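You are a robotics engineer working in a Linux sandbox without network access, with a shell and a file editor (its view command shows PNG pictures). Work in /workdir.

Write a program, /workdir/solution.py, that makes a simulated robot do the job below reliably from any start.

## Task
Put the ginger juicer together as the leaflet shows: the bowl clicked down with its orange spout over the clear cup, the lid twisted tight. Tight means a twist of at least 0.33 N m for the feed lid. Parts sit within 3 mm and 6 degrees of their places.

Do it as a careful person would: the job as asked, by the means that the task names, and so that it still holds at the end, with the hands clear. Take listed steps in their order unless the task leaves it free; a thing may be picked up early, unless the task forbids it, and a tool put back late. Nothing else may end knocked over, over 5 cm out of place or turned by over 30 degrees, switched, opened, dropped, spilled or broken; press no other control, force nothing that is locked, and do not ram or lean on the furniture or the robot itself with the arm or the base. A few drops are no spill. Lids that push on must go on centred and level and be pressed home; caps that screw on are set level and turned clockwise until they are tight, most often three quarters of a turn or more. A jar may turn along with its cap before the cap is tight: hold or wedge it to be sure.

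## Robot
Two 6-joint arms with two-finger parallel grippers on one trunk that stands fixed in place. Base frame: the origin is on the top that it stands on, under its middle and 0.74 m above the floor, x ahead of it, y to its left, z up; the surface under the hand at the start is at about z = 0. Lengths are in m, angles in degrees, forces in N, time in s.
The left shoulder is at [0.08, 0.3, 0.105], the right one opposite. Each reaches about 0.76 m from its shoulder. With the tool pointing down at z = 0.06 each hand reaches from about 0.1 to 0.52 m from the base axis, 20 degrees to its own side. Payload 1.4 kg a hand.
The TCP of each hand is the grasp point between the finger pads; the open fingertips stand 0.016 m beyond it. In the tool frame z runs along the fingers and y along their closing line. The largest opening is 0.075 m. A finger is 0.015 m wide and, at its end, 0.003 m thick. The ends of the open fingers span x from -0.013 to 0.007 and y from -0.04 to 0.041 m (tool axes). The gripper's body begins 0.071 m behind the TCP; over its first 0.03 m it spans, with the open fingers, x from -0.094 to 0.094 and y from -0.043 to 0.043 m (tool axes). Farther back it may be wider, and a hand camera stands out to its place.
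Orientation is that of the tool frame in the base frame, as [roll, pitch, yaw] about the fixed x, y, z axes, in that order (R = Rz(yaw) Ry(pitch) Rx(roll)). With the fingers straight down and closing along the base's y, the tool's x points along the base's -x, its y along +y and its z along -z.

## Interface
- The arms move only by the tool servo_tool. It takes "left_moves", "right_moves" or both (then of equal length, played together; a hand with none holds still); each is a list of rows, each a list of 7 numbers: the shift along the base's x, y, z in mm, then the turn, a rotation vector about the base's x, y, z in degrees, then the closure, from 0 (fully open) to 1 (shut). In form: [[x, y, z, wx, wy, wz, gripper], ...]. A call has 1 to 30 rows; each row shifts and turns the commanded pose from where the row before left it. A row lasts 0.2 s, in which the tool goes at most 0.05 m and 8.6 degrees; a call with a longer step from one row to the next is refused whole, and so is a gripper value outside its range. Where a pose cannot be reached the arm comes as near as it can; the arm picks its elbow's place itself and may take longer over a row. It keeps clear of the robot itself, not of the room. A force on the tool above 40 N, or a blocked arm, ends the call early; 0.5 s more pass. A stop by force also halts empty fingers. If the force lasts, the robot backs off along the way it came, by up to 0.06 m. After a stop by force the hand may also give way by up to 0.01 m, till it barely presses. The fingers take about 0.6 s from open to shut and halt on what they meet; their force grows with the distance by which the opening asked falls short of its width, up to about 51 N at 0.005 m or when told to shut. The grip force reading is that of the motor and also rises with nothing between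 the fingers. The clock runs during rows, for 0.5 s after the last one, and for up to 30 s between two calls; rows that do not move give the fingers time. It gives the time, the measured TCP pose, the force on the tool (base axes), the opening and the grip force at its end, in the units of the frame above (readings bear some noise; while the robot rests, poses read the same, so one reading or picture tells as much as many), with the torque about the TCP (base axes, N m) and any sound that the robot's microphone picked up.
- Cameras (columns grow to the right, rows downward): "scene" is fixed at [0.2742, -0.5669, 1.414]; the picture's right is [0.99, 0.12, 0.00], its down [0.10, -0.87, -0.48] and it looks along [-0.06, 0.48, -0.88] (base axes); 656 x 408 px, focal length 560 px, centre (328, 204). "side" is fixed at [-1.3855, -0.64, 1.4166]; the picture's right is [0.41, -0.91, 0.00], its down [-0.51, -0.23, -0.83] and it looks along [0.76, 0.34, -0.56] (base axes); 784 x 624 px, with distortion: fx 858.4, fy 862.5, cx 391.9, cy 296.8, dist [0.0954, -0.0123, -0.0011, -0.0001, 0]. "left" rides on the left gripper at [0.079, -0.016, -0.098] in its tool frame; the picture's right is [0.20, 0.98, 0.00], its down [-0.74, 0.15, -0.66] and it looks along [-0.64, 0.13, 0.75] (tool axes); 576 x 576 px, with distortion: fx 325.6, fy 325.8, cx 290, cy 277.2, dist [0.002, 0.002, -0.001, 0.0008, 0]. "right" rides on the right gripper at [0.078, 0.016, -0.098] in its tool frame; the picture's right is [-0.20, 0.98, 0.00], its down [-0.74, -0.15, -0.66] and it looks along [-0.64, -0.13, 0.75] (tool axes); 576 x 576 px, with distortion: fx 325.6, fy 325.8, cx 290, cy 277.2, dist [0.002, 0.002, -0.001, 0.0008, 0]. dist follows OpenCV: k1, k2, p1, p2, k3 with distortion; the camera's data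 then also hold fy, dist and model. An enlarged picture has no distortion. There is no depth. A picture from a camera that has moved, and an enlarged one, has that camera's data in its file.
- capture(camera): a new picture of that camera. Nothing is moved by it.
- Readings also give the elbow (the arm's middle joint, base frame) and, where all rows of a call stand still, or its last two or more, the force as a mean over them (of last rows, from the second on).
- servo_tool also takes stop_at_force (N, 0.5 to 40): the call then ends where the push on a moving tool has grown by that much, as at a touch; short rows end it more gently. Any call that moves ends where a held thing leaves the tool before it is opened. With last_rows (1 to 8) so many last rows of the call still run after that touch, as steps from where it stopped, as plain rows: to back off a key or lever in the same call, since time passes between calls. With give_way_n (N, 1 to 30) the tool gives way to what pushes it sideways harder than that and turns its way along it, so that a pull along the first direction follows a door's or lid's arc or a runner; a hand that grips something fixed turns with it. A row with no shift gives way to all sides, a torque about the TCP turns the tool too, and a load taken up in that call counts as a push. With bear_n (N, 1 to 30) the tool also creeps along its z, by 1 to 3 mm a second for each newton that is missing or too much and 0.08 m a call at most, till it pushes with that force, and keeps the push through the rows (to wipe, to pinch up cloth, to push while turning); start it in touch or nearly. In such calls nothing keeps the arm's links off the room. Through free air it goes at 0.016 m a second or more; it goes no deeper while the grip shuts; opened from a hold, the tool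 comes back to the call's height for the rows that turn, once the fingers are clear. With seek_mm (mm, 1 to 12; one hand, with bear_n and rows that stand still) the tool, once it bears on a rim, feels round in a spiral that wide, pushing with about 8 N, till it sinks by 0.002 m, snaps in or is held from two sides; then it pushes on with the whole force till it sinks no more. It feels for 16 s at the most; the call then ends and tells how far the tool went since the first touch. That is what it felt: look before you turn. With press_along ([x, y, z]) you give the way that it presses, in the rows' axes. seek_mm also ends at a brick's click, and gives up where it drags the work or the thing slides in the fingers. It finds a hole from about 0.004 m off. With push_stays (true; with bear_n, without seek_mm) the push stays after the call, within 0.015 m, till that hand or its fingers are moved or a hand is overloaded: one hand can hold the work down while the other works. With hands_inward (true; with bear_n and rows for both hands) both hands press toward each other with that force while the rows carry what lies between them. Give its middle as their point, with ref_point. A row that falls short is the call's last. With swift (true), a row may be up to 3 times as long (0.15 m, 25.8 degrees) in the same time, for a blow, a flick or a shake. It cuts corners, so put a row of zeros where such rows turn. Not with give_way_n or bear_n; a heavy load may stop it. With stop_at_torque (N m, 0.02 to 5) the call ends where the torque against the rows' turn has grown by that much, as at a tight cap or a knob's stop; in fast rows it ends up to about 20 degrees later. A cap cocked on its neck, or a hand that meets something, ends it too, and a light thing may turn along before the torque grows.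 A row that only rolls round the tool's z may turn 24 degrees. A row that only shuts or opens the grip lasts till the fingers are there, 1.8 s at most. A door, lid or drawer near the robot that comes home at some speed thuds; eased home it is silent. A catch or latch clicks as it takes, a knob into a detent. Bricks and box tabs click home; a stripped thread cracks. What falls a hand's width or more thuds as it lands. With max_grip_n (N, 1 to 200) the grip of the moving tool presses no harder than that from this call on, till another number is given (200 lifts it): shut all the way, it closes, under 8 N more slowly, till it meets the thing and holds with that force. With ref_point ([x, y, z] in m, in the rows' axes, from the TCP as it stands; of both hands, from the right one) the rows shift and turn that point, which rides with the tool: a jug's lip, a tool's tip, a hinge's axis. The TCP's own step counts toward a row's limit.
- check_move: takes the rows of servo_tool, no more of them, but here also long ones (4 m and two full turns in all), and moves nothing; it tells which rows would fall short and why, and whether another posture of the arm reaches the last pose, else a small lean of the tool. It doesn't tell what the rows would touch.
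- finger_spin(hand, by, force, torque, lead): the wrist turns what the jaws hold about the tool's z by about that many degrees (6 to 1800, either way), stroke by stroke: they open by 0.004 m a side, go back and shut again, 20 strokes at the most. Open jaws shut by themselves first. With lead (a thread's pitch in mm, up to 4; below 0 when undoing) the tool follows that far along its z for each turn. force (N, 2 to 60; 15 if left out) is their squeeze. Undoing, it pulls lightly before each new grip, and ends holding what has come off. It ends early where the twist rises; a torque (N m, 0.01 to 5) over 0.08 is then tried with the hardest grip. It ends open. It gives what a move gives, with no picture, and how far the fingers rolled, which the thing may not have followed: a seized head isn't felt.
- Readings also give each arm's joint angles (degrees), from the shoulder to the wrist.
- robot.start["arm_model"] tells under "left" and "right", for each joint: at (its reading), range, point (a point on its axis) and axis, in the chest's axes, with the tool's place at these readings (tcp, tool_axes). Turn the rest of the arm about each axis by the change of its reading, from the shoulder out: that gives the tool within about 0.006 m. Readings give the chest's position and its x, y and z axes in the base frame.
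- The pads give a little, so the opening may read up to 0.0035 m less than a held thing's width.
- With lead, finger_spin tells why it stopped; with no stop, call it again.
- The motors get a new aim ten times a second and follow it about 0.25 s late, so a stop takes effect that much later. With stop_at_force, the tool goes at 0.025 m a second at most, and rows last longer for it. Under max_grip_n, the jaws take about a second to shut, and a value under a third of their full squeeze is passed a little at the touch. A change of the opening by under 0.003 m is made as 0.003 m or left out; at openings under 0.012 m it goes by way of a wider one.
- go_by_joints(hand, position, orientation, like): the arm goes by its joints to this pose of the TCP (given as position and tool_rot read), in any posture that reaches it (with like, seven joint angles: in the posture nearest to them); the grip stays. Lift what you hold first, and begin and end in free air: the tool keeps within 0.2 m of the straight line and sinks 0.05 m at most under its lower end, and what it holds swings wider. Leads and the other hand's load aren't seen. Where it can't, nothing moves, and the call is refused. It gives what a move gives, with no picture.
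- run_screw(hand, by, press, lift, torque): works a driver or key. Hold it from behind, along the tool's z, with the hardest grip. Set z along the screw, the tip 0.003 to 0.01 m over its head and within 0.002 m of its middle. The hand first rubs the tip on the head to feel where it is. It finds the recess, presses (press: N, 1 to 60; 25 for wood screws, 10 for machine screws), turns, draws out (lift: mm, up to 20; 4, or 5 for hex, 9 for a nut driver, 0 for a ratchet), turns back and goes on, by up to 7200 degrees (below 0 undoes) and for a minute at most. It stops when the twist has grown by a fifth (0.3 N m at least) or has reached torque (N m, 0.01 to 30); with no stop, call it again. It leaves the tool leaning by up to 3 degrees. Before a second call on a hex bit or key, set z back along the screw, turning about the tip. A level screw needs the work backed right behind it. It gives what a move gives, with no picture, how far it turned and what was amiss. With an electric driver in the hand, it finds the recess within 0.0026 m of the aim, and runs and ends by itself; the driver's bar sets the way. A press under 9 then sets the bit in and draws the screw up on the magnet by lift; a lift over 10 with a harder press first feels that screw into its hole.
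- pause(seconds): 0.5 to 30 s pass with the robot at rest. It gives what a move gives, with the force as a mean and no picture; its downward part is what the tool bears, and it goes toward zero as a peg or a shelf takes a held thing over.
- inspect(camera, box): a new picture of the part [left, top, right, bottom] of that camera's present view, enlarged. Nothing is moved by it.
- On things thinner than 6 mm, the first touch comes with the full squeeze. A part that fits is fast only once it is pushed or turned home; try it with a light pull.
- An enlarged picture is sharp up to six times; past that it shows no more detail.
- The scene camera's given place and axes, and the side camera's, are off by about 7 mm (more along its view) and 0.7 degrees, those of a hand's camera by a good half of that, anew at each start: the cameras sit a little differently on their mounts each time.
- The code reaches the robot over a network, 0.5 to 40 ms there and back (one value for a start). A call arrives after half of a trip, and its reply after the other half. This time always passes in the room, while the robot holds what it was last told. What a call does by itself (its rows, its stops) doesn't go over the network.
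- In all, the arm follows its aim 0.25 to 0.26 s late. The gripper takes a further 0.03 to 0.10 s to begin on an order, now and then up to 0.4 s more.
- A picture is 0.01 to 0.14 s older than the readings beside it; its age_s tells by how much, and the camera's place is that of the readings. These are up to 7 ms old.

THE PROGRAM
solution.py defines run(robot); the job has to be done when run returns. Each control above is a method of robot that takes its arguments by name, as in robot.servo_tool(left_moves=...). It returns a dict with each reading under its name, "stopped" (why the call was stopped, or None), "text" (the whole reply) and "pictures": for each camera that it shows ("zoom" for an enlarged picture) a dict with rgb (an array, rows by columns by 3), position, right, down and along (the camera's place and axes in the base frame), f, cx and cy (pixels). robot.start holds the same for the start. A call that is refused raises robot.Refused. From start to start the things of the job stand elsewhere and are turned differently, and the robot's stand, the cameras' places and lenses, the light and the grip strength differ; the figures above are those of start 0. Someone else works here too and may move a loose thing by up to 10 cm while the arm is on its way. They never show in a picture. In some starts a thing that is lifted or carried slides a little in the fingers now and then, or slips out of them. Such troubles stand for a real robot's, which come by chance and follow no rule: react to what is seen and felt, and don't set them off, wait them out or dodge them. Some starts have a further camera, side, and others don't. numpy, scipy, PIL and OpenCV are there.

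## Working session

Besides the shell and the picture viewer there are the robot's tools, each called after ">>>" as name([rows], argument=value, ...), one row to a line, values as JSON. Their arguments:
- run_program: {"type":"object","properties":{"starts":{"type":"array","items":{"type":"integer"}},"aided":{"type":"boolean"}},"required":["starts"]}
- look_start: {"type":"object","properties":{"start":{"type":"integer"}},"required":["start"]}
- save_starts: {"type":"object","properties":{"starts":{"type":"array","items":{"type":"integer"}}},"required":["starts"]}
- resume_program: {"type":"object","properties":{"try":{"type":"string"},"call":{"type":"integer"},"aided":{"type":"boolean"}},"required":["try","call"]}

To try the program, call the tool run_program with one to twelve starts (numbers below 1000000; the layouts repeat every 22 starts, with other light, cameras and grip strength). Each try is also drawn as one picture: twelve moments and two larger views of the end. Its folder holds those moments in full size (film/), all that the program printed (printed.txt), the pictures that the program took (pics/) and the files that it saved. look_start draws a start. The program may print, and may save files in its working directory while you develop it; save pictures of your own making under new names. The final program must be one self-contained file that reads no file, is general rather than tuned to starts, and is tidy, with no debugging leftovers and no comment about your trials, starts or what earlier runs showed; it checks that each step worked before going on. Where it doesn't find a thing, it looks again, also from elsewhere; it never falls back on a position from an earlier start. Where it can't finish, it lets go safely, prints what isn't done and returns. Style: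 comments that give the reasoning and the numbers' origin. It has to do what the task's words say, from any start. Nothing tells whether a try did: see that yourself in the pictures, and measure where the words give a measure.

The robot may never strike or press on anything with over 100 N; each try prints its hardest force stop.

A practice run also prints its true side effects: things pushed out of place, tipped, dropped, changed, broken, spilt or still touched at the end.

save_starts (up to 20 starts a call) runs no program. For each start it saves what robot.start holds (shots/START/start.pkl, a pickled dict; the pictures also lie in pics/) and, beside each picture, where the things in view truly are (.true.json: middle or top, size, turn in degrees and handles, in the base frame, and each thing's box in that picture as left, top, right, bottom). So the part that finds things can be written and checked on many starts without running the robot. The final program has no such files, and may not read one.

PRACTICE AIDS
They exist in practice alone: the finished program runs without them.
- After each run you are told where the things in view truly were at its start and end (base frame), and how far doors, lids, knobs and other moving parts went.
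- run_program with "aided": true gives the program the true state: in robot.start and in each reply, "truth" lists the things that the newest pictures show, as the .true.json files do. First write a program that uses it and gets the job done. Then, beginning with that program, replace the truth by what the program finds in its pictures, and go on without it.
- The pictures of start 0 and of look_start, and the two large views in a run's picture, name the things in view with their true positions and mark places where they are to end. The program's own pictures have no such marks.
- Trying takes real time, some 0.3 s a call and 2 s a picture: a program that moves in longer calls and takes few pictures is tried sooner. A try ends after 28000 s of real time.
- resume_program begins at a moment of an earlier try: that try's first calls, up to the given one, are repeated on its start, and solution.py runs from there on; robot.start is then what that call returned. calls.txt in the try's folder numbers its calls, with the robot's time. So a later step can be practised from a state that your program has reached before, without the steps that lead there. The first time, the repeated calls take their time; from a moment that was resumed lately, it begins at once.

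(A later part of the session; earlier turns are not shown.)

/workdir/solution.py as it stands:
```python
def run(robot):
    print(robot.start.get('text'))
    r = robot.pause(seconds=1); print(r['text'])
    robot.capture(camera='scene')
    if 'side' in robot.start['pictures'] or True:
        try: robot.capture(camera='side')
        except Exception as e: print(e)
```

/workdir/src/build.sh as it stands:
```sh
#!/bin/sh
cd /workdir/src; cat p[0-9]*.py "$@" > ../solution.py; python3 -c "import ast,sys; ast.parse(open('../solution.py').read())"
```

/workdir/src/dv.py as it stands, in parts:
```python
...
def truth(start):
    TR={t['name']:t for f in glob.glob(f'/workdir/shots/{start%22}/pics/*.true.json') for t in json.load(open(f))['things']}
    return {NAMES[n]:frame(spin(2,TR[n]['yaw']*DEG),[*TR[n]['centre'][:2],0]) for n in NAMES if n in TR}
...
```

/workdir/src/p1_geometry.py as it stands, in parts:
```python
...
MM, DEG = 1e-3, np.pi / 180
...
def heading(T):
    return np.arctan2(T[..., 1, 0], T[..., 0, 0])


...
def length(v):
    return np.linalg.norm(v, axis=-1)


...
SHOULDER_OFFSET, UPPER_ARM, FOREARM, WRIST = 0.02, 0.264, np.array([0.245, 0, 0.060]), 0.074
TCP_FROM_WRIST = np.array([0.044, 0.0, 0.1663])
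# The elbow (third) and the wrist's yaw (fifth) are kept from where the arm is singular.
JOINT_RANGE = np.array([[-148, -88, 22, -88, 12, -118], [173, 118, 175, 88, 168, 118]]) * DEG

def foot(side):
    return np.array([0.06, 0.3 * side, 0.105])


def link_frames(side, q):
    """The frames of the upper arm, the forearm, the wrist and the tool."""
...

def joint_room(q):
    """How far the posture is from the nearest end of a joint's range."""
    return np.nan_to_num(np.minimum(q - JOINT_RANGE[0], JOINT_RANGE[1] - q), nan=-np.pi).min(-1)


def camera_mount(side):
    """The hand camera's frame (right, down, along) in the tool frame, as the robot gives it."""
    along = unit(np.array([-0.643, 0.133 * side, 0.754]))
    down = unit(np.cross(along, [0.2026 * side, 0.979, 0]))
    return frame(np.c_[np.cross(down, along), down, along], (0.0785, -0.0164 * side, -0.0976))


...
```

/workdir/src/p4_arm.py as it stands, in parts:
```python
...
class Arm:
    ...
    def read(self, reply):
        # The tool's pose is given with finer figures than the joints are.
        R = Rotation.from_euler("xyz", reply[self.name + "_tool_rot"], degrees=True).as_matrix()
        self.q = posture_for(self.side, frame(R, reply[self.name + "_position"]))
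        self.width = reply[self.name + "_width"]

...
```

```bash
cd /workdir; cat src/p4_arm.py src/p5_scene.py
```

```text
# ---------------------------------------------------------------------------------------------
# An arm: where it truly is, and how to make its soft joints go somewhere
# ---------------------------------------------------------------------------------------------

# Each joint is a spring from its reading to its command. The rates (N m/rad) come from pressing
# on the table; SLACK is how far friction lets a joint trail its command.
STIFFNESS = np.array([80, 80, 80, 10, 10, 10])
SLACK = np.array([0.33, 0.70, 0.80, 0.85, 0.62, 0.52]) * DEG
# The arm model's unknowns and their usual sizes: six joint zeros, the gripper's seat, the foot's seat.
ERROR_SIZES = np.r_[np.array([1.5, 1.5, 1.5, 3, 3, 3]) * DEG, spread(4, 0.5), spread(8, 1.0)]


class Arm:
    def __init__(self, robot, name):
        self.robot, self.name, self.side = robot, name, 1 if name == "left" else -1
        self.errors = np.zeros(len(ERROR_SIZES))
        self.mount = camera_mount(self.side)
        self.read(robot.start)
        self.command = self.q.copy()
        self.closure, self.grip_force = 0.0, 200
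        self.held, self.grip = None, None  # the name of the part in the hand, its frame in the tool's
        self.lead = np.array([-SLACK, SLACK])  # command less reading while a joint runs down or up

    def read(self, reply):
        # The tool's pose is given with finer figures than the joints are.
        R = Rotation.from_euler("xyz", reply[self.name + "_tool_rot"], degrees=True).as_matrix()
        self.q = posture_for(self.side, frame(R, reply[self.name + "_position"]))
        self.width = reply[self.name + "_width"]

    def seats(self):
        at_foot = frame(p=foot(self.side))
        return at_foot @ twist(self.errors[12:]) @ inverse(at_foot), twist(self.errors[6:12])

    def links(self, q):
        under, beyond = self.seats()
        *arm, tool = (under @ T for T in link_frames(self.side, q + self.errors[:6]))
        return *arm, tool @ beyond

    def tool(self, q=None):
        return self.links(self.q if q is None else q)[-1]

    def camera(self, q=None):
        return self.tool(q) @ self.mount

    def posture(self, tool):
        """The readings at which the tool truly is at this frame."""
        under, beyond = self.seats()
        return posture_for(self.side, inverse(under) @ tool @ inverse(beyond)) - self.errors[:6]

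    def balls(self, q, hand):
        """The centres and radii of the links' balls, then of the given ones of the hand."""
        groups = (*LINK_BALLS, hand)
        centres = np.concatenate([carry(T, balls[:, :3]) for T, balls in zip(self.links(q), groups)], -2)
        return centres, np.concatenate([balls[:, 3] for balls in groups])

    def hand(self, width=None, held=None, grip=None):
        """The balls of the gripper and of what it holds: as they are, unless told otherwise."""
        if width is None:
            width, held, grip = self.width, self.held, self.grip
        balls = hand_balls(self.side, width)
        if held:
            load = part_balls(held)
            balls = np.vstack([balls, np.c_[carry(grip, load[:, :3]), load[:, 3]]])
        return balls

    def bend(self, q, force, point):
        """How far the commands must lie beyond q for the hand to push with force at point (tool frame)."""
        moved = carry(self.tool(q[..., None, :] + 1e-4 * np.eye(7, 6)), point[None])[..., 0, :]
        return (moved[..., :6, :] - moved[..., 6:, :]) @ force / 1e-4 / STIFFNESS

    def play(self, commands, rest=0, pace=1.0, **options):
        """Runs through commanded postures, then stands for `rest` rows of 0.2 s."""
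        path = [self.command]
        for goal in commands:
            probe = link_frames(self.side, np.linspace(path[-1], goal, 11))[-1]
            rate = 10 * untwist(inverse(probe[:-1]) @ probe[1:])
            # 30 mm and 6 degrees a row are two thirds of what is allowed.
            count = max(length(rate[:, :3]).max() / (30 * MM), length(rate[:, 3:]).max() / (6 * DEG)) / pace
            path += list(np.linspace(path[-1], goal, int(count) + 2)[1:])
        path = np.array(path + [path[-1]] * rest)
        T = link_frames(self.side, path)[-1]
        turns = Rotation.from_matrix(T[1:, :3, :3] @ np.swapaxes(T[:-1, :3, :3], 1, 2)).as_rotvec()
        rows = np.c_[np.diff(T[:, :3, 3], axis=0) / MM, turns / DEG, np.full(len(turns), self.closure)]
        for first in range(0, len(rows), 30):
            reply = self.robot.servo_tool(**{self.name + "_moves": rows[first:first + 30].tolist()},
                                          max_grip_n=self.grip_force, **options)
            self.read(reply)
            self.command = path[min(first + 30, len(rows))]
            if reply["stopped"]:
                self.command = self.q.copy()  # a stop sets the command to where the arm is
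                raise Trouble(f"the {self.name} arm was stopped: {reply['stopped']}")
        return reply

    def glide(self, postures, push=0.0, learn=True, rest=4):
        """Follows postures closely by commanding each joint ahead by its friction and its load.

        push (N) is a further downward force at the held part's axis, or at the fingertips.
        """
        path = np.vstack([self.q, postures])
        steps = np.diff(path, axis=0)
        # A joint with next to nothing to do is left stuck in the middle of its slack.
        way = np.sign(steps) * (abs(path[-1] - path[0]) + abs(steps) > 0.12 * DEG)
        lead = np.where(way == 0, self.lead.mean(0), np.where(way > 0, self.lead[1], self.lead[0]))
        point = self.grip[:3, 3] if self.held else np.array([0, 0, FINGER[0, 0]])
        weight = WEIGHT[self.held] if self.held else 0.0
        lead = lead + self.bend(path[1:], (weight - push) * UP, point)
        # The first row only takes up the slack, so that all joints set off together.
        self.play(np.vstack([path[0] + lead[0], path[1:] + lead]), rest)
        if learn:
            # A joint stops 0.2 degrees to either side by chance, so only part of a miss is learnt.
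            miss = np.clip(path[-1] - self.q, -0.7 * DEG, 0.7 * DEG) * (abs(path[-1] - path[0]) > 0.4 * DEG)
            self.lead += miss * np.where([way[-1] < 0, way[-1] > 0], 0.35, 0.15)

    def line(self, goal, step=8 * MM):
        """Postures along the straight way to a tool frame."""
        start = self.tool()
        way = untwist(inverse(start) @ goal)
        count = int(max(length(way[:3]) / step, length(way[3:]) / (3 * DEG))) + 1
        postures = self.posture(start @ twist(np.outer(np.arange(1, count + 1) / count, way)))
        if (joint_room(postures) < -2 * DEG).any():
            raise Trouble(f"the {self.name} arm cannot go straight to {goal[:3, 3].round(3)}")
        return postures

    def open_to(self, width):
        self.closure = float(np.clip(1 - width / FULL_WIDTH, 0, 1))
        self.play([], rest=6)

    def shut(self, force):
        self.closure, self.grip_force = 1.0, force
        self.play([], rest=9)


# ---------------------------------------------------------------------------------------------
# Keeping clear
# ---------------------------------------------------------------------------------------------

# The robot's own stand: the camera mast, and each arm's foot.
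STAND = np.array([(0, 0, 0, 52, 0, 60), (-15, 0, 0, 40, 0, 900),
                  (60, 300, 0, 48, 0, 130), (60, -300, 0, 48, 0, 130)]) * MM
# The loose things are at most 0.10 m tall. Travel stays above that, so that it does not matter
# if someone has moved one; only straight ways up and down go lower.
DECK = 0.10
TRAVEL_MARGIN = 15 * MM


class Room:
    """What one arm has to keep clear of."""

    def __init__(self, arm, other, poses, floor=0.0):
        self.arm, self.floor, self.leaflet = arm, floor, poses.get("leaflet")
        self.tubes = np.vstack([STAND] + [self.placed(BULK[name], T) for name, T in poses.items() if name in BULK])
        self.others = np.zeros((0, 3)), np.zeros(0)
        if other:
            self.add(other, other.q, other.hand())

    @staticmethod
    def placed(tubes, T):
        return np.c_[carry(T, tubes[:, :3] * [1, 1, 0])[:, :2], tubes[:, 2:4], tubes[:, 4:] + T[2, 3]]

    def add(self, other, q, hand):
        """Adds the other arm in a posture; its small balls are thinned out and grown to match."""
        centres, radii = other.balls(q, hand)
        _, kept = np.unique(np.c_[np.round(centres / (25 * MM)), radii], axis=0, return_index=True)
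        self.others = (np.vstack([self.others[0], centres[kept]]),
                       np.r_[self.others[1], np.maximum(radii[kept], 12 * MM)])

    @staticmethod
    def distance(points, tubes):
        across = np.hypot(points[..., None, 0] - tubes[:, 0], points[..., None, 1] - tubes[:, 1])
        across = np.maximum(across - tubes[:, 3], np.where(tubes[:, 2] > 0, tubes[:, 2] - across, -1))
        along = np.maximum(points[..., None, 2] - tubes[:, 5], tubes[:, 4] - points[..., None, 2])
        outside = np.hypot(np.maximum(across, 0), np.maximum(along, 0))
        return (outside + np.minimum(np.maximum(across, along), 0)).min(-1)

    def distance_to_leaflet(self, points):
        """The leaflet is a tent. Until it is found, all that is far out and as low counts as one."""
        height = LEAFLET_SLOPE * MM * np.cos(LEAFLET_LEAN)
        if self.leaflet is None:
            return np.maximum(0.48 - points[..., 0], points[..., 2] - height)
        x, y, z = np.moveaxis(carry(inverse(self.leaflet), points), -1, 0)
        return np.maximum(np.maximum(z * np.sin(LEAFLET_LEAN) - x * np.cos(LEAFLET_LEAN), z - height),
                          abs(y) - LEAFLET_WIDTH * MM / 2)

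    @staticmethod
    def distance_to_balls(points, centres, radii):
        squares = ((points ** 2).sum(-1)[..., None] + (centres ** 2).sum(-1)[..., None, :]
                   - 2 * points @ np.swapaxes(centres, -1, -2))
        return (np.sqrt(np.maximum(squares, 0)) - radii).min(-1, initial=1.0)

    def clearance(self, postures, hand):
        """The least gap in each of the postures; negative where it is out of the joints' range."""
        gaps = np.full(len(postures), -1.0)
        valid = np.flatnonzero(joint_room(postures) > -2 * DEG)
        upper = len(LINK_BALLS[0])
        for chunk in np.array_split(valid, len(valid) // 100 + 1):
            centres, radii = self.arm.balls(postures[chunk], hand)
            gap = np.minimum(self.distance_to_balls(centres, *self.others) - 10 * MM, self.distance_to_leaflet(centres))
            # The upper arm stands on its foot and cannot come down onto anything.
            rest = centres[:, upper:]
            gap[:, upper:] = np.minimum(gap[:, upper:], np.minimum(self.distance(rest, self.tubes), rest[..., 2] - self.floor))
            own = self.distance_to_balls(centres[:, -len(hand):], centres[:, :upper + 1], radii[:upper + 1])
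            gap[:, -len(hand):] = np.minimum(gap[:, -len(hand):], own)
            gaps[chunk] = (gap - radii).min(-1)
        return gaps

    def route(self, goal, rng):
        """Waypoints from the arm's posture to goal: two random trees that grow toward each other."""
        arm, hand = self.arm, self.arm.hand()
        ends = np.array([arm.q, goal])
        margin = min(TRAVEL_MARGIN, self.clearance(ends, hand).min() - 2 * MM)

        def farthest(start, end):
            """The last posture before anything is in the way, and whether that is the end."""
            way = np.linspace(start, end, int(abs(end - start).max() / (1.5 * DEG)) + 2)
            good = self.clearance(way, hand) > margin
            if arm.held:
                good &= lean(arm.tool(way) @ arm.grip) < 25 * DEG
            return (end, True) if good.all() else (way[max(good.argmin() - 3, 0)], False)

        trees = [[[ends[0]]], [[ends[1]]]]  # each node is kept as the whole way from its root
        target = goal
        for count in range(600):
            near = [min(tree, key=lambda way: length(way[-1] - target)) for tree in trees]
            reached = [farthest(way[-1], target) for way in near]
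            if all(done for _, done in reached):
                way = near[0] + [target] + near[1][::-1]
                waypoints, at = [], 0
                while at < len(way) - 1:
                    at = next(k for k in range(len(way) - 1, at, -1) if k == at + 1 or farthest(way[at], way[k])[1])
                    waypoints.append(way[at])
                return np.array(waypoints)
            for tree, way, (q, _) in zip(trees, near, reached):
                tree.append(way + [q])
            target = self.random_posture(ends, hand, min(0.3 + count / 60, 2.0), margin, rng)
        raise Trouble(f"no free way for the {arm.name} arm")

    def random_posture(self, ends, hand, boldness, margin, rng):
        arm = self.arm
        q = ends[0] + rng.random((30, 1)) * (ends[1] - ends[0]) + rng.normal(size=(30, 6)) * 20 * DEG * boldness
        if arm.held:
            part = arm.tool(q) @ arm.grip
            q = arm.posture(frame(spin(2, heading(part)), part[:, :3, 3]) @ inverse(arm.grip))
        q = q[(joint_room(q) > 3 * DEG) & (self.clearance(q, hand) > margin)]
        return q[0] if len(q) else ends[1]


# ---------------------------------------------------------------------------------------------
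# Finding the things
# ---------------------------------------------------------------------------------------------

TABLE = np.array([(0.0, -0.55), (0.58, 0.55)])  # the part of the top that the hands reach
ON_TABLE = spread((10, 10, 0.3), (0, 0, 0))     # how a round thing on the table may differ from a guess
WEIGHT = {"juice cup": 0, "pulp cup": 0, "bowl": 0, "cage": 0, "strainer": 0, "auger": 0, "lid": 0, "pusher": 0}
PARTS = list(WEIGHT)


def candidates(views, name, area, count, heights=(0,), yaws=(0,), blur=2.5 * MM):
    """The likeliest upright poses of a thing within an area of the table."""
    # Within a tile of 0.1 m the thing's outline hardly changes, so it is worked out once a tile.
    moves = frame(p=grid(*[np.arange(-0.05, 0.05, 2 * blur)] * 2, heights))
    tiles = np.ceil((area[1] - area[0]) / 0.1 - 1e-6).astype(int)
    found, scores = [], []
    for i, j, yaw in grid(*(np.arange(n) - (n - 1) / 2 for n in tiles), yaws):
        tile = frame(p=[*(area.mean(0) + 0.1 * np.array([i, j])), 0])
        rotation = frame(spin(2, yaw))
        score = scan(views, name, {name: tile @ rotation}, inverse(rotation) @ moves @ rotation, blur)
        best = np.argsort(-score)[:40]
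        found.append(tile @ moves[best] @ rotation)
        scores.append(score[best])
    found, scores, kept = np.concatenate(found), np.concatenate(scores), []
    while len(kept) < count and scores.max() > 0:
        kept.append(found[scores.argmax()])
        scores[length(found[:, :2, 3] - kept[-1][:2, 3]) < 20 * MM] = 0
    return kept


def around(point, reach):
    return np.array([point[:2] - reach, point[:2] + reach])


def sight_base(view, area):
    """The base's frame in the camera's, with its information matrix, from one picture; or None.

    The camera may be off by 6 degrees, so the base may seem to float and to lean. First its round
    motor is sought, then its turn and lean about the collar.
    """
    collar = frame(p=(0, 0, 0.12))
    leans = collar @ twist(np.c_[np.zeros((75, 3)), grid(*[np.arange(-6, 7, 3)] * 2, [-3, 0, 3]) * DEG]) @ inverse(collar)

    def refined(pose):
        return fit([view], {"base": pose}, {"base": spread(30, 6)}, reach=8 * MM, camera_spread=spread(0, 0))

    def merit(result):
        return result.support["base"] * min(result.seen["base"], 0.6)

    fits = []
    for motor in candidates([view], "motor", area, 3, heights=np.arange(-30, 31, 15) * MM, blur=3 * MM):
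        poses = turned(motor, np.arange(0, 180, 9) * DEG)
        scores = np.array([scan([view], "base", {"base": pose}, leans, 4 * MM) for pose in poses])
        k, m = np.unravel_index(scores.argmax(), scores.shape)
        fits.append(refined(poses[k] @ leans[m]))
    if not fits:
        return None
    # A fit can catch on the wrong one of two close rims; nudging it shakes it loose.
    for nudge in np.vstack([np.eye(6)[2:5], -np.eye(6)[2:5]]) * spread(12, 4):
        fits.append(refined(max(fits, key=merit).poses["base"] @ collar @ twist(nudge) @ inverse(collar)))
    best = max(fits, key=merit)
    if best.support["base"] < 0.52 or best.seen["base"] < 0.5:  # true fits reach 0.57, false ones 0.5
        return None
    return inverse(view.camera) @ best.poses["base"], best.information["base"]


def calibrate(arms, sightings):
    """Fits the arms' errors and the base's place to all sightings; returns the base and the misfits.

    The base looks the same after half a turn, so each sighting is taken the nearer way round.
    """
    first = standing(sightings[0][0].camera @ sightings[0][1])
    terms = []
    for view, relative, information in sightings:
        half = frame(spin(2, np.pi * (abs(wrap(heading(view.camera @ relative) - heading(first))) > np.pi / 2)))
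        covariance = np.linalg.inv(information) + np.diag(spread(1.0, 0.15) ** 2)
        terms.append((view, inverse(relative), half, np.linalg.inv(np.linalg.cholesky(covariance))))

    def misfits(x):
        for arm, errors in zip(arms, x[3:].reshape(2, -1)):
            arm.errors = errors * ERROR_SIZES
        base = first @ frame(spin(2, x[2] * DEG), (x[0] * MM, x[1] * MM, 0))
        return base, np.array([whiten @ untwist(back @ inverse(view.camera) @ base @ half)
                               for view, back, half, whiten in terms])

    def residuals(x):
        misfit = misfits(x)[1]
        # A false sighting must not drag the rest along.
        return np.r_[(misfit / (1 + length(misfit)[:, None] ** 2 / 25) ** 0.25).ravel(), x[:3] / 1000, x[3:]]

    start = np.r_[0, 0, 0, np.concatenate([arm.errors / ERROR_SIZES for arm in arms])]
    base, misfit = misfits(least_squares(residuals, start, max_nfev=25).x)
    return base, length(misfit)
```

```bash
cd /workdir; cat src/p6_cell.py src/dev_survey.py src/dv.py
```

```text
# ---------------------------------------------------------------------------------------------
# The two arms at work
# ---------------------------------------------------------------------------------------------

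def tool_axes(azimuth, tilt):
    """Fingers down, swung by tilt toward the azimuth; they close level, the camera is on the low side."""
    return spin(2, azimuth) @ spin(1, np.pi - tilt)


class Cell:
    def __init__(self, robot):
        self.robot = robot
        self.arms = [Arm(robot, "left"), Arm(robot, "right")]
        self.poses = {}
        self.rng = np.random.default_rng(0)

    def other(self, arm):
        return self.arms[arm is self.arms[0]]

    def room(self, arm, floor=None, without=()):
        """Until the base is found, the arms stay above its height."""
        if floor is None:
            floor = DECK if "base" in self.poses else height_of("base") + 10 * MM
        poses = {name: T for name, T in self.poses.items() if name != arm.held and name not in without}
        return Room(arm, self.other(arm), poses, floor)

    def travel(self, arm, goal):
        """Goes to a posture by a free way, and creeps the last degrees so as to get there exactly."""
        waypoints = np.vstack([arm.q, self.room(arm).route(goal, self.rng)])
        last = waypoints[-1] - waypoints[-2]
        waypoints[-1] -= last * min(1.0, 2 * DEG / max(abs(last).max(), 1e-6))
        arm.play(waypoints[1:], pace=0.7 if arm.held else 1.0)
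        arm.glide([goal], learn=False)
        if abs(arm.q - goal).max() > 5 * DEG:
            raise Trouble(f"the {arm.name} arm did not get where it was sent")

    def park(self, arm):
        """Out of the way: high, near its own foot, pointing outward."""
        goal = arm.posture(frame(tool_axes(35 * DEG * arm.side, 50 * DEG), (0.24, 0.43 * arm.side, 0.30)))
        if abs(arm.q - goal).max() > 5 * DEG:
            self.travel(arm, goal)

    def picture(self, arm, point=None, radius=None):
        """The hand camera's whole view, or an enlargement of a ball of this radius about a point."""
        if point is None:
            picture = self.robot.capture(camera=arm.name)["pictures"][arm.name]
        else:
            local = carry(inverse(arm.camera()), point[None])[0]
            size = arm.window.free.shape[0]
            half = np.clip(arm.window.focal[0] * radius * length(local) / local[2] ** 2, size / 8, size / 2)
            middle = np.clip(arm.window.project(local), half, size - half)
            box = np.r_[middle - half, middle + half].astype(int).tolist()
            picture = self.robot.inspect(camera=arm.name, box=box)["pictures"]["zoom"]
        view, other = View(picture, arm), self.other(arm)
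        own = np.column_stack(arm.balls(arm.q, np.zeros((0, 4))))[:len(LINK_BALLS[0])]
        view.blank_out(arm.width, np.vstack([own, np.column_stack(other.balls(other.q, other.hand(other.width)))]))
        return view

    def viewpoints(self, arm, target, distances, elevations):
        """Postures in which the camera has the target in the part of its picture above the fingers."""
        steps = np.arange(0, 360, 15) * DEG
        azimuth, elevation, distance, roll = grid(steps, np.multiply(elevations, DEG), distances, steps).T
        R = spin(2, azimuth) @ spin(1, np.pi / 2 + elevation) @ spin(2, roll)
        cameras = frame(R @ spin(0, -24 * DEG), target - distance[:, None] * R[:, :, 2])
        postures = arm.posture(cameras @ inverse(arm.mount))
        return postures[joint_room(postures) > 8 * DEG]

    def in_sight(self, arm, postures, points):
        """For each posture, which of the points are in the picture and not behind the fingers."""
        local = carry(inverse(arm.camera(postures)), points)
        return arm.window.shows(arm.window.project(local)) & (local[..., 2] > 0.05)

    def go_to_best(self, arm, postures, merit, room=None):
        """Goes to the free posture of the highest merit, a long way there counting against it."""
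        order = np.argsort(length(postures - arm.q) / (360 * DEG) - merit)[:1500]
        free = order[(room or self.room(arm)).clearance(postures[order], arm.hand()) > TRAVEL_MARGIN + 10 * MM]
        if len(free) == 0:
            raise Trouble(f"no place for the {arm.name} camera to look from")
        self.travel(arm, postures[free[0]])

    def look_over(self, arm, views, target=None):
        """One more picture of the table, unlike the earlier ones and of what they missed."""
        cells, covered = self.coverage(views)
        if target is None:
            targets = self.rng.choice(cells, 6, replace=False, p=0.3 ** covered / (0.3 ** covered).sum())
        else:
            targets = [target + 0.06 * UP]
        postures = np.vstack([self.viewpoints(arm, t, (0.3, 0.38, 0.46), (30, 42, 54, 66, 78)) for t in targets])
        far = length(arm.camera(postures)[:, None, :3, 3] - cells)
        gain = (self.in_sight(arm, postures, cells) * (far < 0.65)) @ 0.4 ** covered
        novelty = np.min([np.full(len(postures), 70 * DEG)] + [length(postures - view.q) for view in views
                                                              if view.arm is arm], axis=0)
        self.go_to_best(arm, postures, gain / max(gain.max(initial=0), 1) + novelty / (50 * DEG))
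        views.append(self.picture(arm))
        return views[-1]

    def coverage(self, views):
        """Points over the table, and in how many of the views each shows well."""
        cells = grid(*(np.arange(low + 0.03, high, 0.05) for low, high in TABLE.T), [0.04])
        cells = cells[Room.distance(cells, STAND) > 30 * MM]
        if "base" in self.poses:
            cells = cells[length(cells - self.poses["base"][:3, 3]) > 0.1]
        covered = np.zeros(len(cells))
        for view in views:
            local = carry(inverse(view.camera), cells)
            shown = view.shows(view.project(local)) & (length(local) < 0.65)
            if "base" in self.poses:
                near = carry(inverse(self.poses["base"]), np.vstack([cells, view.camera[:3, 3]]))
                shown &= ~MOTOR.hides(near[:-1], near[-1])
            covered += shown
        return cells, covered

    def survey(self):
        """Lifts the hands, learns the arms' errors from the base and looks over the whole table."""
        views, sightings = [], []
        for arm in self.arms:
            arm.window = View(self.robot.start["pictures"][arm.name], arm)
            arm.blank = arm.window.blank_out(FULL_WIDTH, np.zeros((0, 4)))
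            # The hands start low. They can only rise if the fingers swing outward as they go.
            start = arm.tool()[:3, 3]
            arm.play(arm.line(frame(tool_axes(0, 25 * DEG), (start[0] - 0.04, start[1], 0.25))))
        for arm in self.arms:
            self.park(self.other(arm))
            own = []
            for y in np.array([0.05, 0.2, -0.15, 0.0, 0.35, -0.3]) * arm.side:
                target = self.poses["base"][:3, 3] if "base" in self.poses else np.array([0.3, y, 0])
                own.append(self.look_over(arm, views, target))
                arm.mount = find_mount([arm.window] + own, FULL_WIDTH)
                sighting = sight_base(own[-1], around(target, 0.1) if "base" in self.poses else TABLE)
                if sighting:
                    sightings.append((own[-1], *sighting))
                    self.poses["base"], _ = calibrate(self.arms, sightings)
                    break
            else:
                raise Trouble("the base is not to be seen")
            for _ in range(6):
                target = self.poses["base"][:3, 3]
                view = self.look_over(arm, views, target)
                sighting = sight_base(view, around(target, 0.05))
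                if sighting:
                    sightings.append((view, *sighting))
                    self.poses["base"], misfits = calibrate(self.arms, sightings)
            for _ in range(3):
                self.look_over(arm, views)
        print(len(sightings), misfits.round(1), self.poses["base"][:3, 3], heading(self.poses["base"]) / DEG)
        self.views, self.sightings = views, sightings


def run(robot):
    import pickle, time
    np.set_printoptions(precision=3, suppress=True, linewidth=200)
    cell = Cell(robot); log = []
    real = Cell.picture
    class Spy:
        def __init__(s): s.start = robot.start
        def __getattr__(s, k): return getattr(robot, k)
        def capture(s, **k):
            r = robot.capture(**k)
            log.append((k['camera'], r['pictures'][k['camera']], [(a.q.copy(), a.width) for a in cell.arms])); return r
    cell.robot = Spy()
    t = time.process_time()
    try:
        cell.survey()
    finally:
        pickle.dump(dict(log=log, start={k: v for k, v in robot.start.items()}, errors=[a.errors for a in cell.arms], mounts=[a.mount for a in cell.arms], poses=cell.poses), open('survey.pkl', 'wb'))
    print('cpu', time.process_time() - t)
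    for a in cell.arms: print(a.errors / np.r_[[DEG] * 6, [MM] * 3, [DEG] * 3, [MM] * 3, [DEG] * 3], (a.mount - camera_mount(a.side))[:3, 3] / MM)
    print(np.bincount(cell.coverage(cell.views)[1].astype(int)))
import sys,pickle,time,glob,json; sys.path.insert(0,'/workdir')
from solution import *
np.set_printoptions(precision=3, suppress=True, linewidth=220)
class Fake:
    def __init__(s,start): s.start=start
def dots(im,uv,c=(255,0,255),r=6):
    for p in uv: cv2.circle(im,(int(p[0]*8),int(p[1]*8)),r,c,-1,cv2.LINE_AA,3)
def draw(v,poses,names=None,step=0.004,mask=True):
    im=np.ascontiguousarray(v.image[...,::-1].clip(0,255).astype(np.uint8))
    if mask: im[cv2.morphologyEx(v.free,cv2.MORPH_GRADIENT,np.ones((2,2),np.uint8))>0]=(255,128,0)
    for n in names or poses:
        P,*_=outline(n,poses,v.camera,step); uv=v.project(carry(inverse(v.camera)@poses[n],P)); dots(im,uv[v.shows(uv)])
    return im
def sheet(ims,cols,path='/tmp/a.png',size=None):
    if size: ims=[cv2.resize(i,(size,size*i.shape[0]//i.shape[1]),interpolation=cv2.INTER_AREA) for i in ims]
    ims=list(ims)
    while len(ims)%cols: ims.append(np.zeros_like(ims[0]))
    cv2.imwrite(path,np.vstack([np.hstack(ims[i:i+cols]) for i in range(0,len(ims),cols)]))
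NAMES={'pulp cup':'pulp cup','juice cup':'juice cup','wiper cage':'cage','cone strainer':'strainer','juicer auger':'auger','juicer pusher':'pusher','juicer bowl':'bowl','feed lid':'lid','juicer base':'base','juicer leaflet':'leaflet'}
def truth(start):
    TR={t['name']:t for f in glob.glob(f'/workdir/shots/{start%22}/pics/*.true.json') for t in json.load(open(f))['things']}
    return {NAMES[n]:frame(spin(2,TR[n]['yaw']*DEG),[*TR[n]['centre'][:2],0]) for n in NAMES if n in TR}
class Sim:
    """kinematic stand-in for the robot"""
    def __init__(s,start):
        s.start=start; s.T={h:frame(Rotation.from_euler('xyz',start[h+'_tool_rot'],degrees=True).as_matrix(),start[h+'_position']) for h in ('left','right')}
        s.w={h:.075 for h in s.T}; s.calls=0; s.rows=0; s.pics=0
    def servo_tool(s,left_moves=None,right_moves=None,**k):
        s.calls+=1
        for h,m in (('left',left_moves),('right',right_moves)):
            for r in m or ():
                r=np.array(r); assert length(r[:3])<50 and length(r[3:6])<8.6,r; s.rows+=1
                s.T[h]=frame(Rotation.from_rotvec(r[3:6]*DEG).as_matrix()@s.T[h][:3,:3],s.T[h][:3,3]+r[:3]*MM); s.w[h]=.075*(1-r[6])
        o={'stopped':None,'text':''}
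        for h in s.T: o.update({h+'_position':s.T[h][:3,3],h+'_tool_rot':Rotation.from_matrix(s.T[h][:3,:3]).as_euler('xyz',degrees=True),h+'_width':s.w[h]})
        return o
    def capture(s,camera): s.pics+=1; return s.start
def load_survey(path):
    D=pickle.load(open(path,'rb')); cell=Cell(Fake(D['start'])); views=[]
    for a,e,m in zip(cell.arms,D['errors'],D['mounts']):
        a.errors,a.mount=e,m; a.window=View(D['start']['pictures'][a.name],a); a.window.blank_out(FULL_WIDTH,np.zeros((0,4)))
    for cam,pic,st in D['log']:
        for a,(q,w) in zip(cell.arms,st): a.q,a.width=q,w
        cell.robot.capture=lambda camera:{'pictures':{cam:pic}}
        views.append(cell.picture(cell.arms[cam=='right']))
    cell.poses={'base':D['poses']['base']}; cell.views=views
    st=int(path.split('start')[1].split('/')[0]); TR=truth(st); b=D['poses']['base']
    if abs(wrap(heading(b)-heading(TR['base'])))>1.5: b=turned(b,np.pi)
    A=b@inverse(TR['base'])
    return cell,{n:A@T for n,T in TR.items()}
```

View /workdir/start0/pics/000_scene.png

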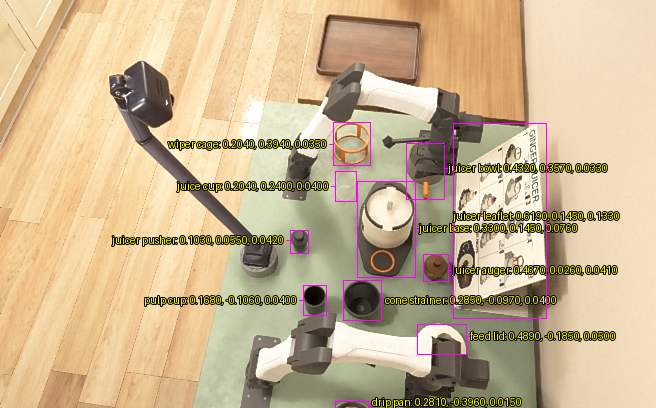

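```bash
cd /workdir/src; ./build.sh; cat > /tmp/l.py <<'E'
import sys; sys.path.insert(0,'/workdir/src')
from dv import *
for s in range(20):
    T=truth(s); print(s,' '.join(f"{n[:6]}({T[n][0,3]:.2f},{T[n][1,3]:+.2f}"+(f",{heading(T[n])/DEG:.0f})" if n in('bowl','leaflet','base') else ')') for n in ['base','juice cup','pulp cup','bowl','cage','strainer','auger','lid','pusher','leaflet'] if n in T))
E
python3 /tmp/l.py; ls ../shots; cat ../shots/0/pics/000_scene.true.json | head -c 1500
```

```text
0 base(0.33,+0.14,-90) juice (0.20,+0.24) pulp c(0.17,-0.11) bowl(0.43,+0.36,-88) cage(0.20,+0.39) strain(0.28,-0.10) auger(0.47,+0.03) lid(0.49,-0.18) pusher(0.10,+0.06) leafle(0.62,+0.14,-90)
1 base(0.33,-0.06,-90) juice (0.18,+0.14) pulp c(0.11,-0.12) bowl(0.48,+0.25,171) cage(0.25,+0.25) strain(0.21,-0.29) auger(0.46,-0.08) lid(0.53,-0.37) pusher(0.12,-0.02) leafle(0.62,-0.06,-90)
2 base(0.33,+0.14,-90) juice (0.11,+0.02) pulp c(0.47,+0.19) bowl(0.43,+0.36,-89) cage(0.19,+0.40) strain(0.29,-0.09) auger(0.47,+0.07) lid(0.52,-0.19) pusher(0.16,+0.17) leafle(0.62,+0.14,-90)
3 base(0.33,+0.04,-90) juice (0.16,+0.03) pulp c(0.10,-0.17) bowl(0.42,+0.30,-82) cage(0.25,+0.34) strain(0.27,-0.20) auger(0.46,-0.10) lid(0.42,-0.23) pusher(0.15,+0.16) leafle(0.62,+0.04,-90)
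4 base(0.33,+0.14,-90) juice (0.18,+0.33) pulp c(0.09,+0.08) bowl(0.43,+0.39,-81) cage(0.20,+0.45) strain(0.17,-0.13) auger(0.46,+0.10) lid(0.38,-0.12) pusher(0.18,+0.23) leafle(0.62,+0.14,-90)
5 base(0.33,-0.06,-90) juice (0.14,-0.05) pulp c(0.16,-0.20) bowl(0.39,+0.18,-87) cage(0.13,+0.15) strain(0.21,-0.31) auger(0.46,-0.03) lid(0.41,-0.36) pusher(0.13,+0.04) leafle(0.62,-0.06,-90)
6 base(0.33,+0.14,-90) juice (0.14,+0.19) pulp c(0.12,-0.07) bowl(0.41,+0.40,-70) cage(0.22,+0.42) strain(0.18,-0.18) auger(0.46,+0.09) lid(0.43,-0.12) pusher(0.16,+0.04) leafle(0.62,+0.14,-90)
7 base(0.33,+0.04,-90) juice (0.22,+0.26) pulp c(0.19,-0.16) bowl(0.41,+0.32,99) cage(0.13,+0.10) strain(0.08,-0.15) auger(0.46,-0.03) lid(0.41,-0.29) pusher(0.47,+0.14) leafle(0.62,+0.04,-90)
8 base(0.33,-0.06,-90) juice (0.13,+0.12) pulp c(0.14,-0.08) bowl(0.43,+0.17,-78) cage(0.26,+0.27) strain(0.24,-0.31) auger(0.46,-0.21) lid(0.43,-0.42) pusher(0.24,+0.14) leafle(0.62,-0.06,-90)
9 base(0.33,+0.14,-90) juice (0.18,+0.13) pulp c(0.25,-0.06) bowl(0.42,+0.39,-80) cage(0.25,+0.42) strain(0.17,-0.17) auger(0.47,+0.08) lid(0.40,-0.11) pusher(0.14,-0.05) leafle(0.62,+0.14,-90)
10 base(0.33,+0.04,-90) juice (0.17,+0.12) pulp c(0.36,-0.17) bowl(0.44,+0.30,-90) cage(0.28,+0.30) strain(0.27,-0.20) auger(0.46,-0.09) lid(0.46,-0.29) pusher(0.11,-0.11) leafle(0.62,+0.04,-90)
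11 base(0.33,+0.04,-90) juice (0.17,+0.17) pulp c(0.10,-0.10) bowl(0.42,+0.27,-87) cage(0.25,+0.31) strain(0.19,-0.26) auger(0.47,-0.00) lid(0.38,-0.32) pusher(0.21,-0.07) leafle(0.62,+0.04,-90)
12 base(0.33,+0.14,-90) juice (0.10,+0.04) pulp c(0.21,+0.04) bowl(0.41,+0.40,-77) cage(0.16,+0.44) strain(0.23,-0.08) auger(0.34,-0.13) lid(0.49,-0.15) pusher(0.20,+0.19) leafle(0.62,+0.14,-90)
13 base(0.33,-0.06,-90) juice (0.15,+0.20) pulp c(0.03,-0.12) bowl(0.41,+0.20,-168) cage(0.13,+0.05) strain(0.19,-0.36) auger(0.46,-0.18) lid(0.41,-0.38) pusher(0.20,-0.07) leafle(0.61,-0.12,-91)
14 base(0.33,+0.04,-90) juice (0.16,+0.21) pulp c(0.12,-0.07) bowl(0.43,+0.27,-78) cage(0.26,+0.34) strain(0.23,-0.23) auger(0.47,-0.11) lid(0.44,-0.29) pusher(0.13,+0.08) leafle(0.62,+0.04,-90)
15 base(0.33,-0.06,-90) juice (0.26,+0.16) pulp c(0.07,-0.09) bowl(0.43,+0.19,-93) cage(0.29,+0.26) strain(0.22,-0.29) auger(0.46,-0.12) lid(0.50,-0.39) pusher(0.19,-0.03) leafle(0.62,-0.06,-90)
16 base(0.33,-0.06,-90) juice (0.17,-0.01) pulp c(0.14,-0.17) bowl(0.38,+0.25,-96) cage(0.20,+0.24) strain(0.23,-0.38) auger(0.46,-0.17) lid(0.43,-0.39) pusher(0.15,+0.10) leafle(0.61,-0.02,-89)
17 base(0.33,+0.14,-90) juice (0.16,+0.33) pulp c(0.09,+0.10) bowl(0.43,+0.46,-174) cage(0.17,+0.46) strain(0.13,-0.07) auger(0.46,+0.02) lid(0.49,-0.16) pusher(0.45,+0.13) leafle(0.61,+0.16,-90)
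18 base(0.33,+0.14,-90) juice (0.19,+0.23) pulp c(0.17,+0.09) bowl(0.43,+0.37,-78) cage(0.18,+0.43) strain(0.21,-0.21) auger(0.47,-0.00) lid(0.50,-0.16) pusher(0.19,-0.06) leafle(0.62,+0.14,-90)
19 base(0.33,-0.06,-90) juice (0.06,-0.12) pulp c(0.18,-0.13) bowl(0.41,+0.17,-90) cage(0.10,+0.13) strain(0.26,-0.33) auger(0.47,-0.22) lid(0.44,-0.40) pusher(0.14,-0.01) leafle(0.62,-0.06,-90)
0
1
10
11
12
13
14
15
16
17
18
19
2
3
4
5
6
7
8
9
{"time_s": 0.0, "things": [{"name": "pulp cup", "centre": [0.168, -0.106, 0.04], "size": [0.057, 0.056, 0.08], "yaw": -41.0, "tilt": 0, "foot_top_z": [0.0, 0.08], "box": [303, 285, 326, 315]}, {"name": "juice cup", "centre": [0.204, 0.24, 0.04], "size": [0.057, 0.056, 0.08], "yaw": -98.0, "tilt": 0, "foot_top_z": [0.0, 0.08], "box": [335, 171, 356, 201]}, {"name": "wiper cage", "centre": [0.204, 0.394, 0.035], "size": [0.108, 0.108, 0.07], "yaw": 160.0, "tilt": 0, "foot_top_z": [0.0, 0.07], "box": [333, 122, 370, 165]}, {"name": "cone strainer", "centre": [0.285, -0.097, 0.04], "size": [0.094, 0.094, 0.08], "yaw": -77.0, "tilt": 0, "foot_top_z": [0.0, 0.08], "box": [343, 280, 381, 320]}, {"name": "juicer auger", "centre": [0.467, 0.026, 0.041], "size": [0.066, 0.066, 0.082], "yaw": -99.0, "tilt": 0, "foot_top_z": [0.0, 0.082], "box": [423, 254, 448, 281]}, {"name": "juicer pusher", "centre": [0.103, 0.055, 0.042], "size": [0.048, 0.048, 0.083], "yaw": 109.0, "tilt": 0, "foot_top_z": [0.0, 0.083], "box": [290, 230, 308, 253]}, {"name": "juicer bowl", "centre": [0.432, 0.357, 0.033], "size": [0.213, 0.116, 0.066], "yaw": -88.0, "tilt": 0, "foot_top_z": [0.0, 0.066], "box": [406, 143, 444, 199]}, {"name": "feed lid", "centre": [0.489, -0.185, 0.05], "size": [0.125, 0.125, 0.1], "yaw": 1.0, "tilt": 0, "foot_top_z": [0.0, 0.1], "box": [417, 324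, 466, 354]}, {"name": "cross bar", "centre": [0.44, -0.42, 0.012], "size": [0.194, 0.03, 0.024], "yaw": -87.0, "tilt": 0, "foot_top_z": [0
```

```bash
cd /workdir/src; python3 - <<'E'
s=open('p1_geometry.py').read()
old=s[s.index('def joint_room(q):'):s.index('def camera_mount')]
new='''def joint_room(q):
    """How far the posture is from the nearest end of a joint's range, or from folding over the foot."""
    slope = q[..., 1] + q[..., 2] - np.pi / 2
    out = (SHOULDER_OFFSET + UPPER_ARM * np.sin(q[..., 1]) + FOREARM[0] * np.cos(slope)
           + FOREARM[2] * np.sin(slope) + WRIST * np.cos(slope + q[..., 3]))
    # With the wrist within 0.08 m of the first joint's axis, that joint is nearly singular.
    room = np.minimum(np.minimum(q - JOINT_RANGE[0], JOINT_RANGE[1] - q).min(-1), (out - 0.08) / UPPER_ARM)
    return np.nan_to_num(room, nan=-np.pi)


'''
s=s.replace(old,new)
s=s.replace("np.array([[-148, -88, 22, -88, 12, -118], [173, 118, 175, 88, 168, 118]])","np.array([[-148, -70, 22, -88, 20, -118], [173, 118, 175, 88, 160, 118]])")
open('p1_geometry.py','w').write(s)
E
./build.sh dev_survey.py; python3 - <<'E'
import sys; sys.path.insert(0,'/workdir/src')
from dv import *
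q=np.array([[107,-66,135,71,143,-113],[0.5,24.8,76.2,79.3,89.4,0.9]])*DEG
print(joint_room(q)/DEG)
T=link_frames(1,q)[-1]; print(length((T[:,:3,3]-T[:,:3,:3]@TCP_FROM_WRIST-foot(1))[:,:2]))
E
```

```text
[-10.067   8.7  ]
[0.034 0.382]
```

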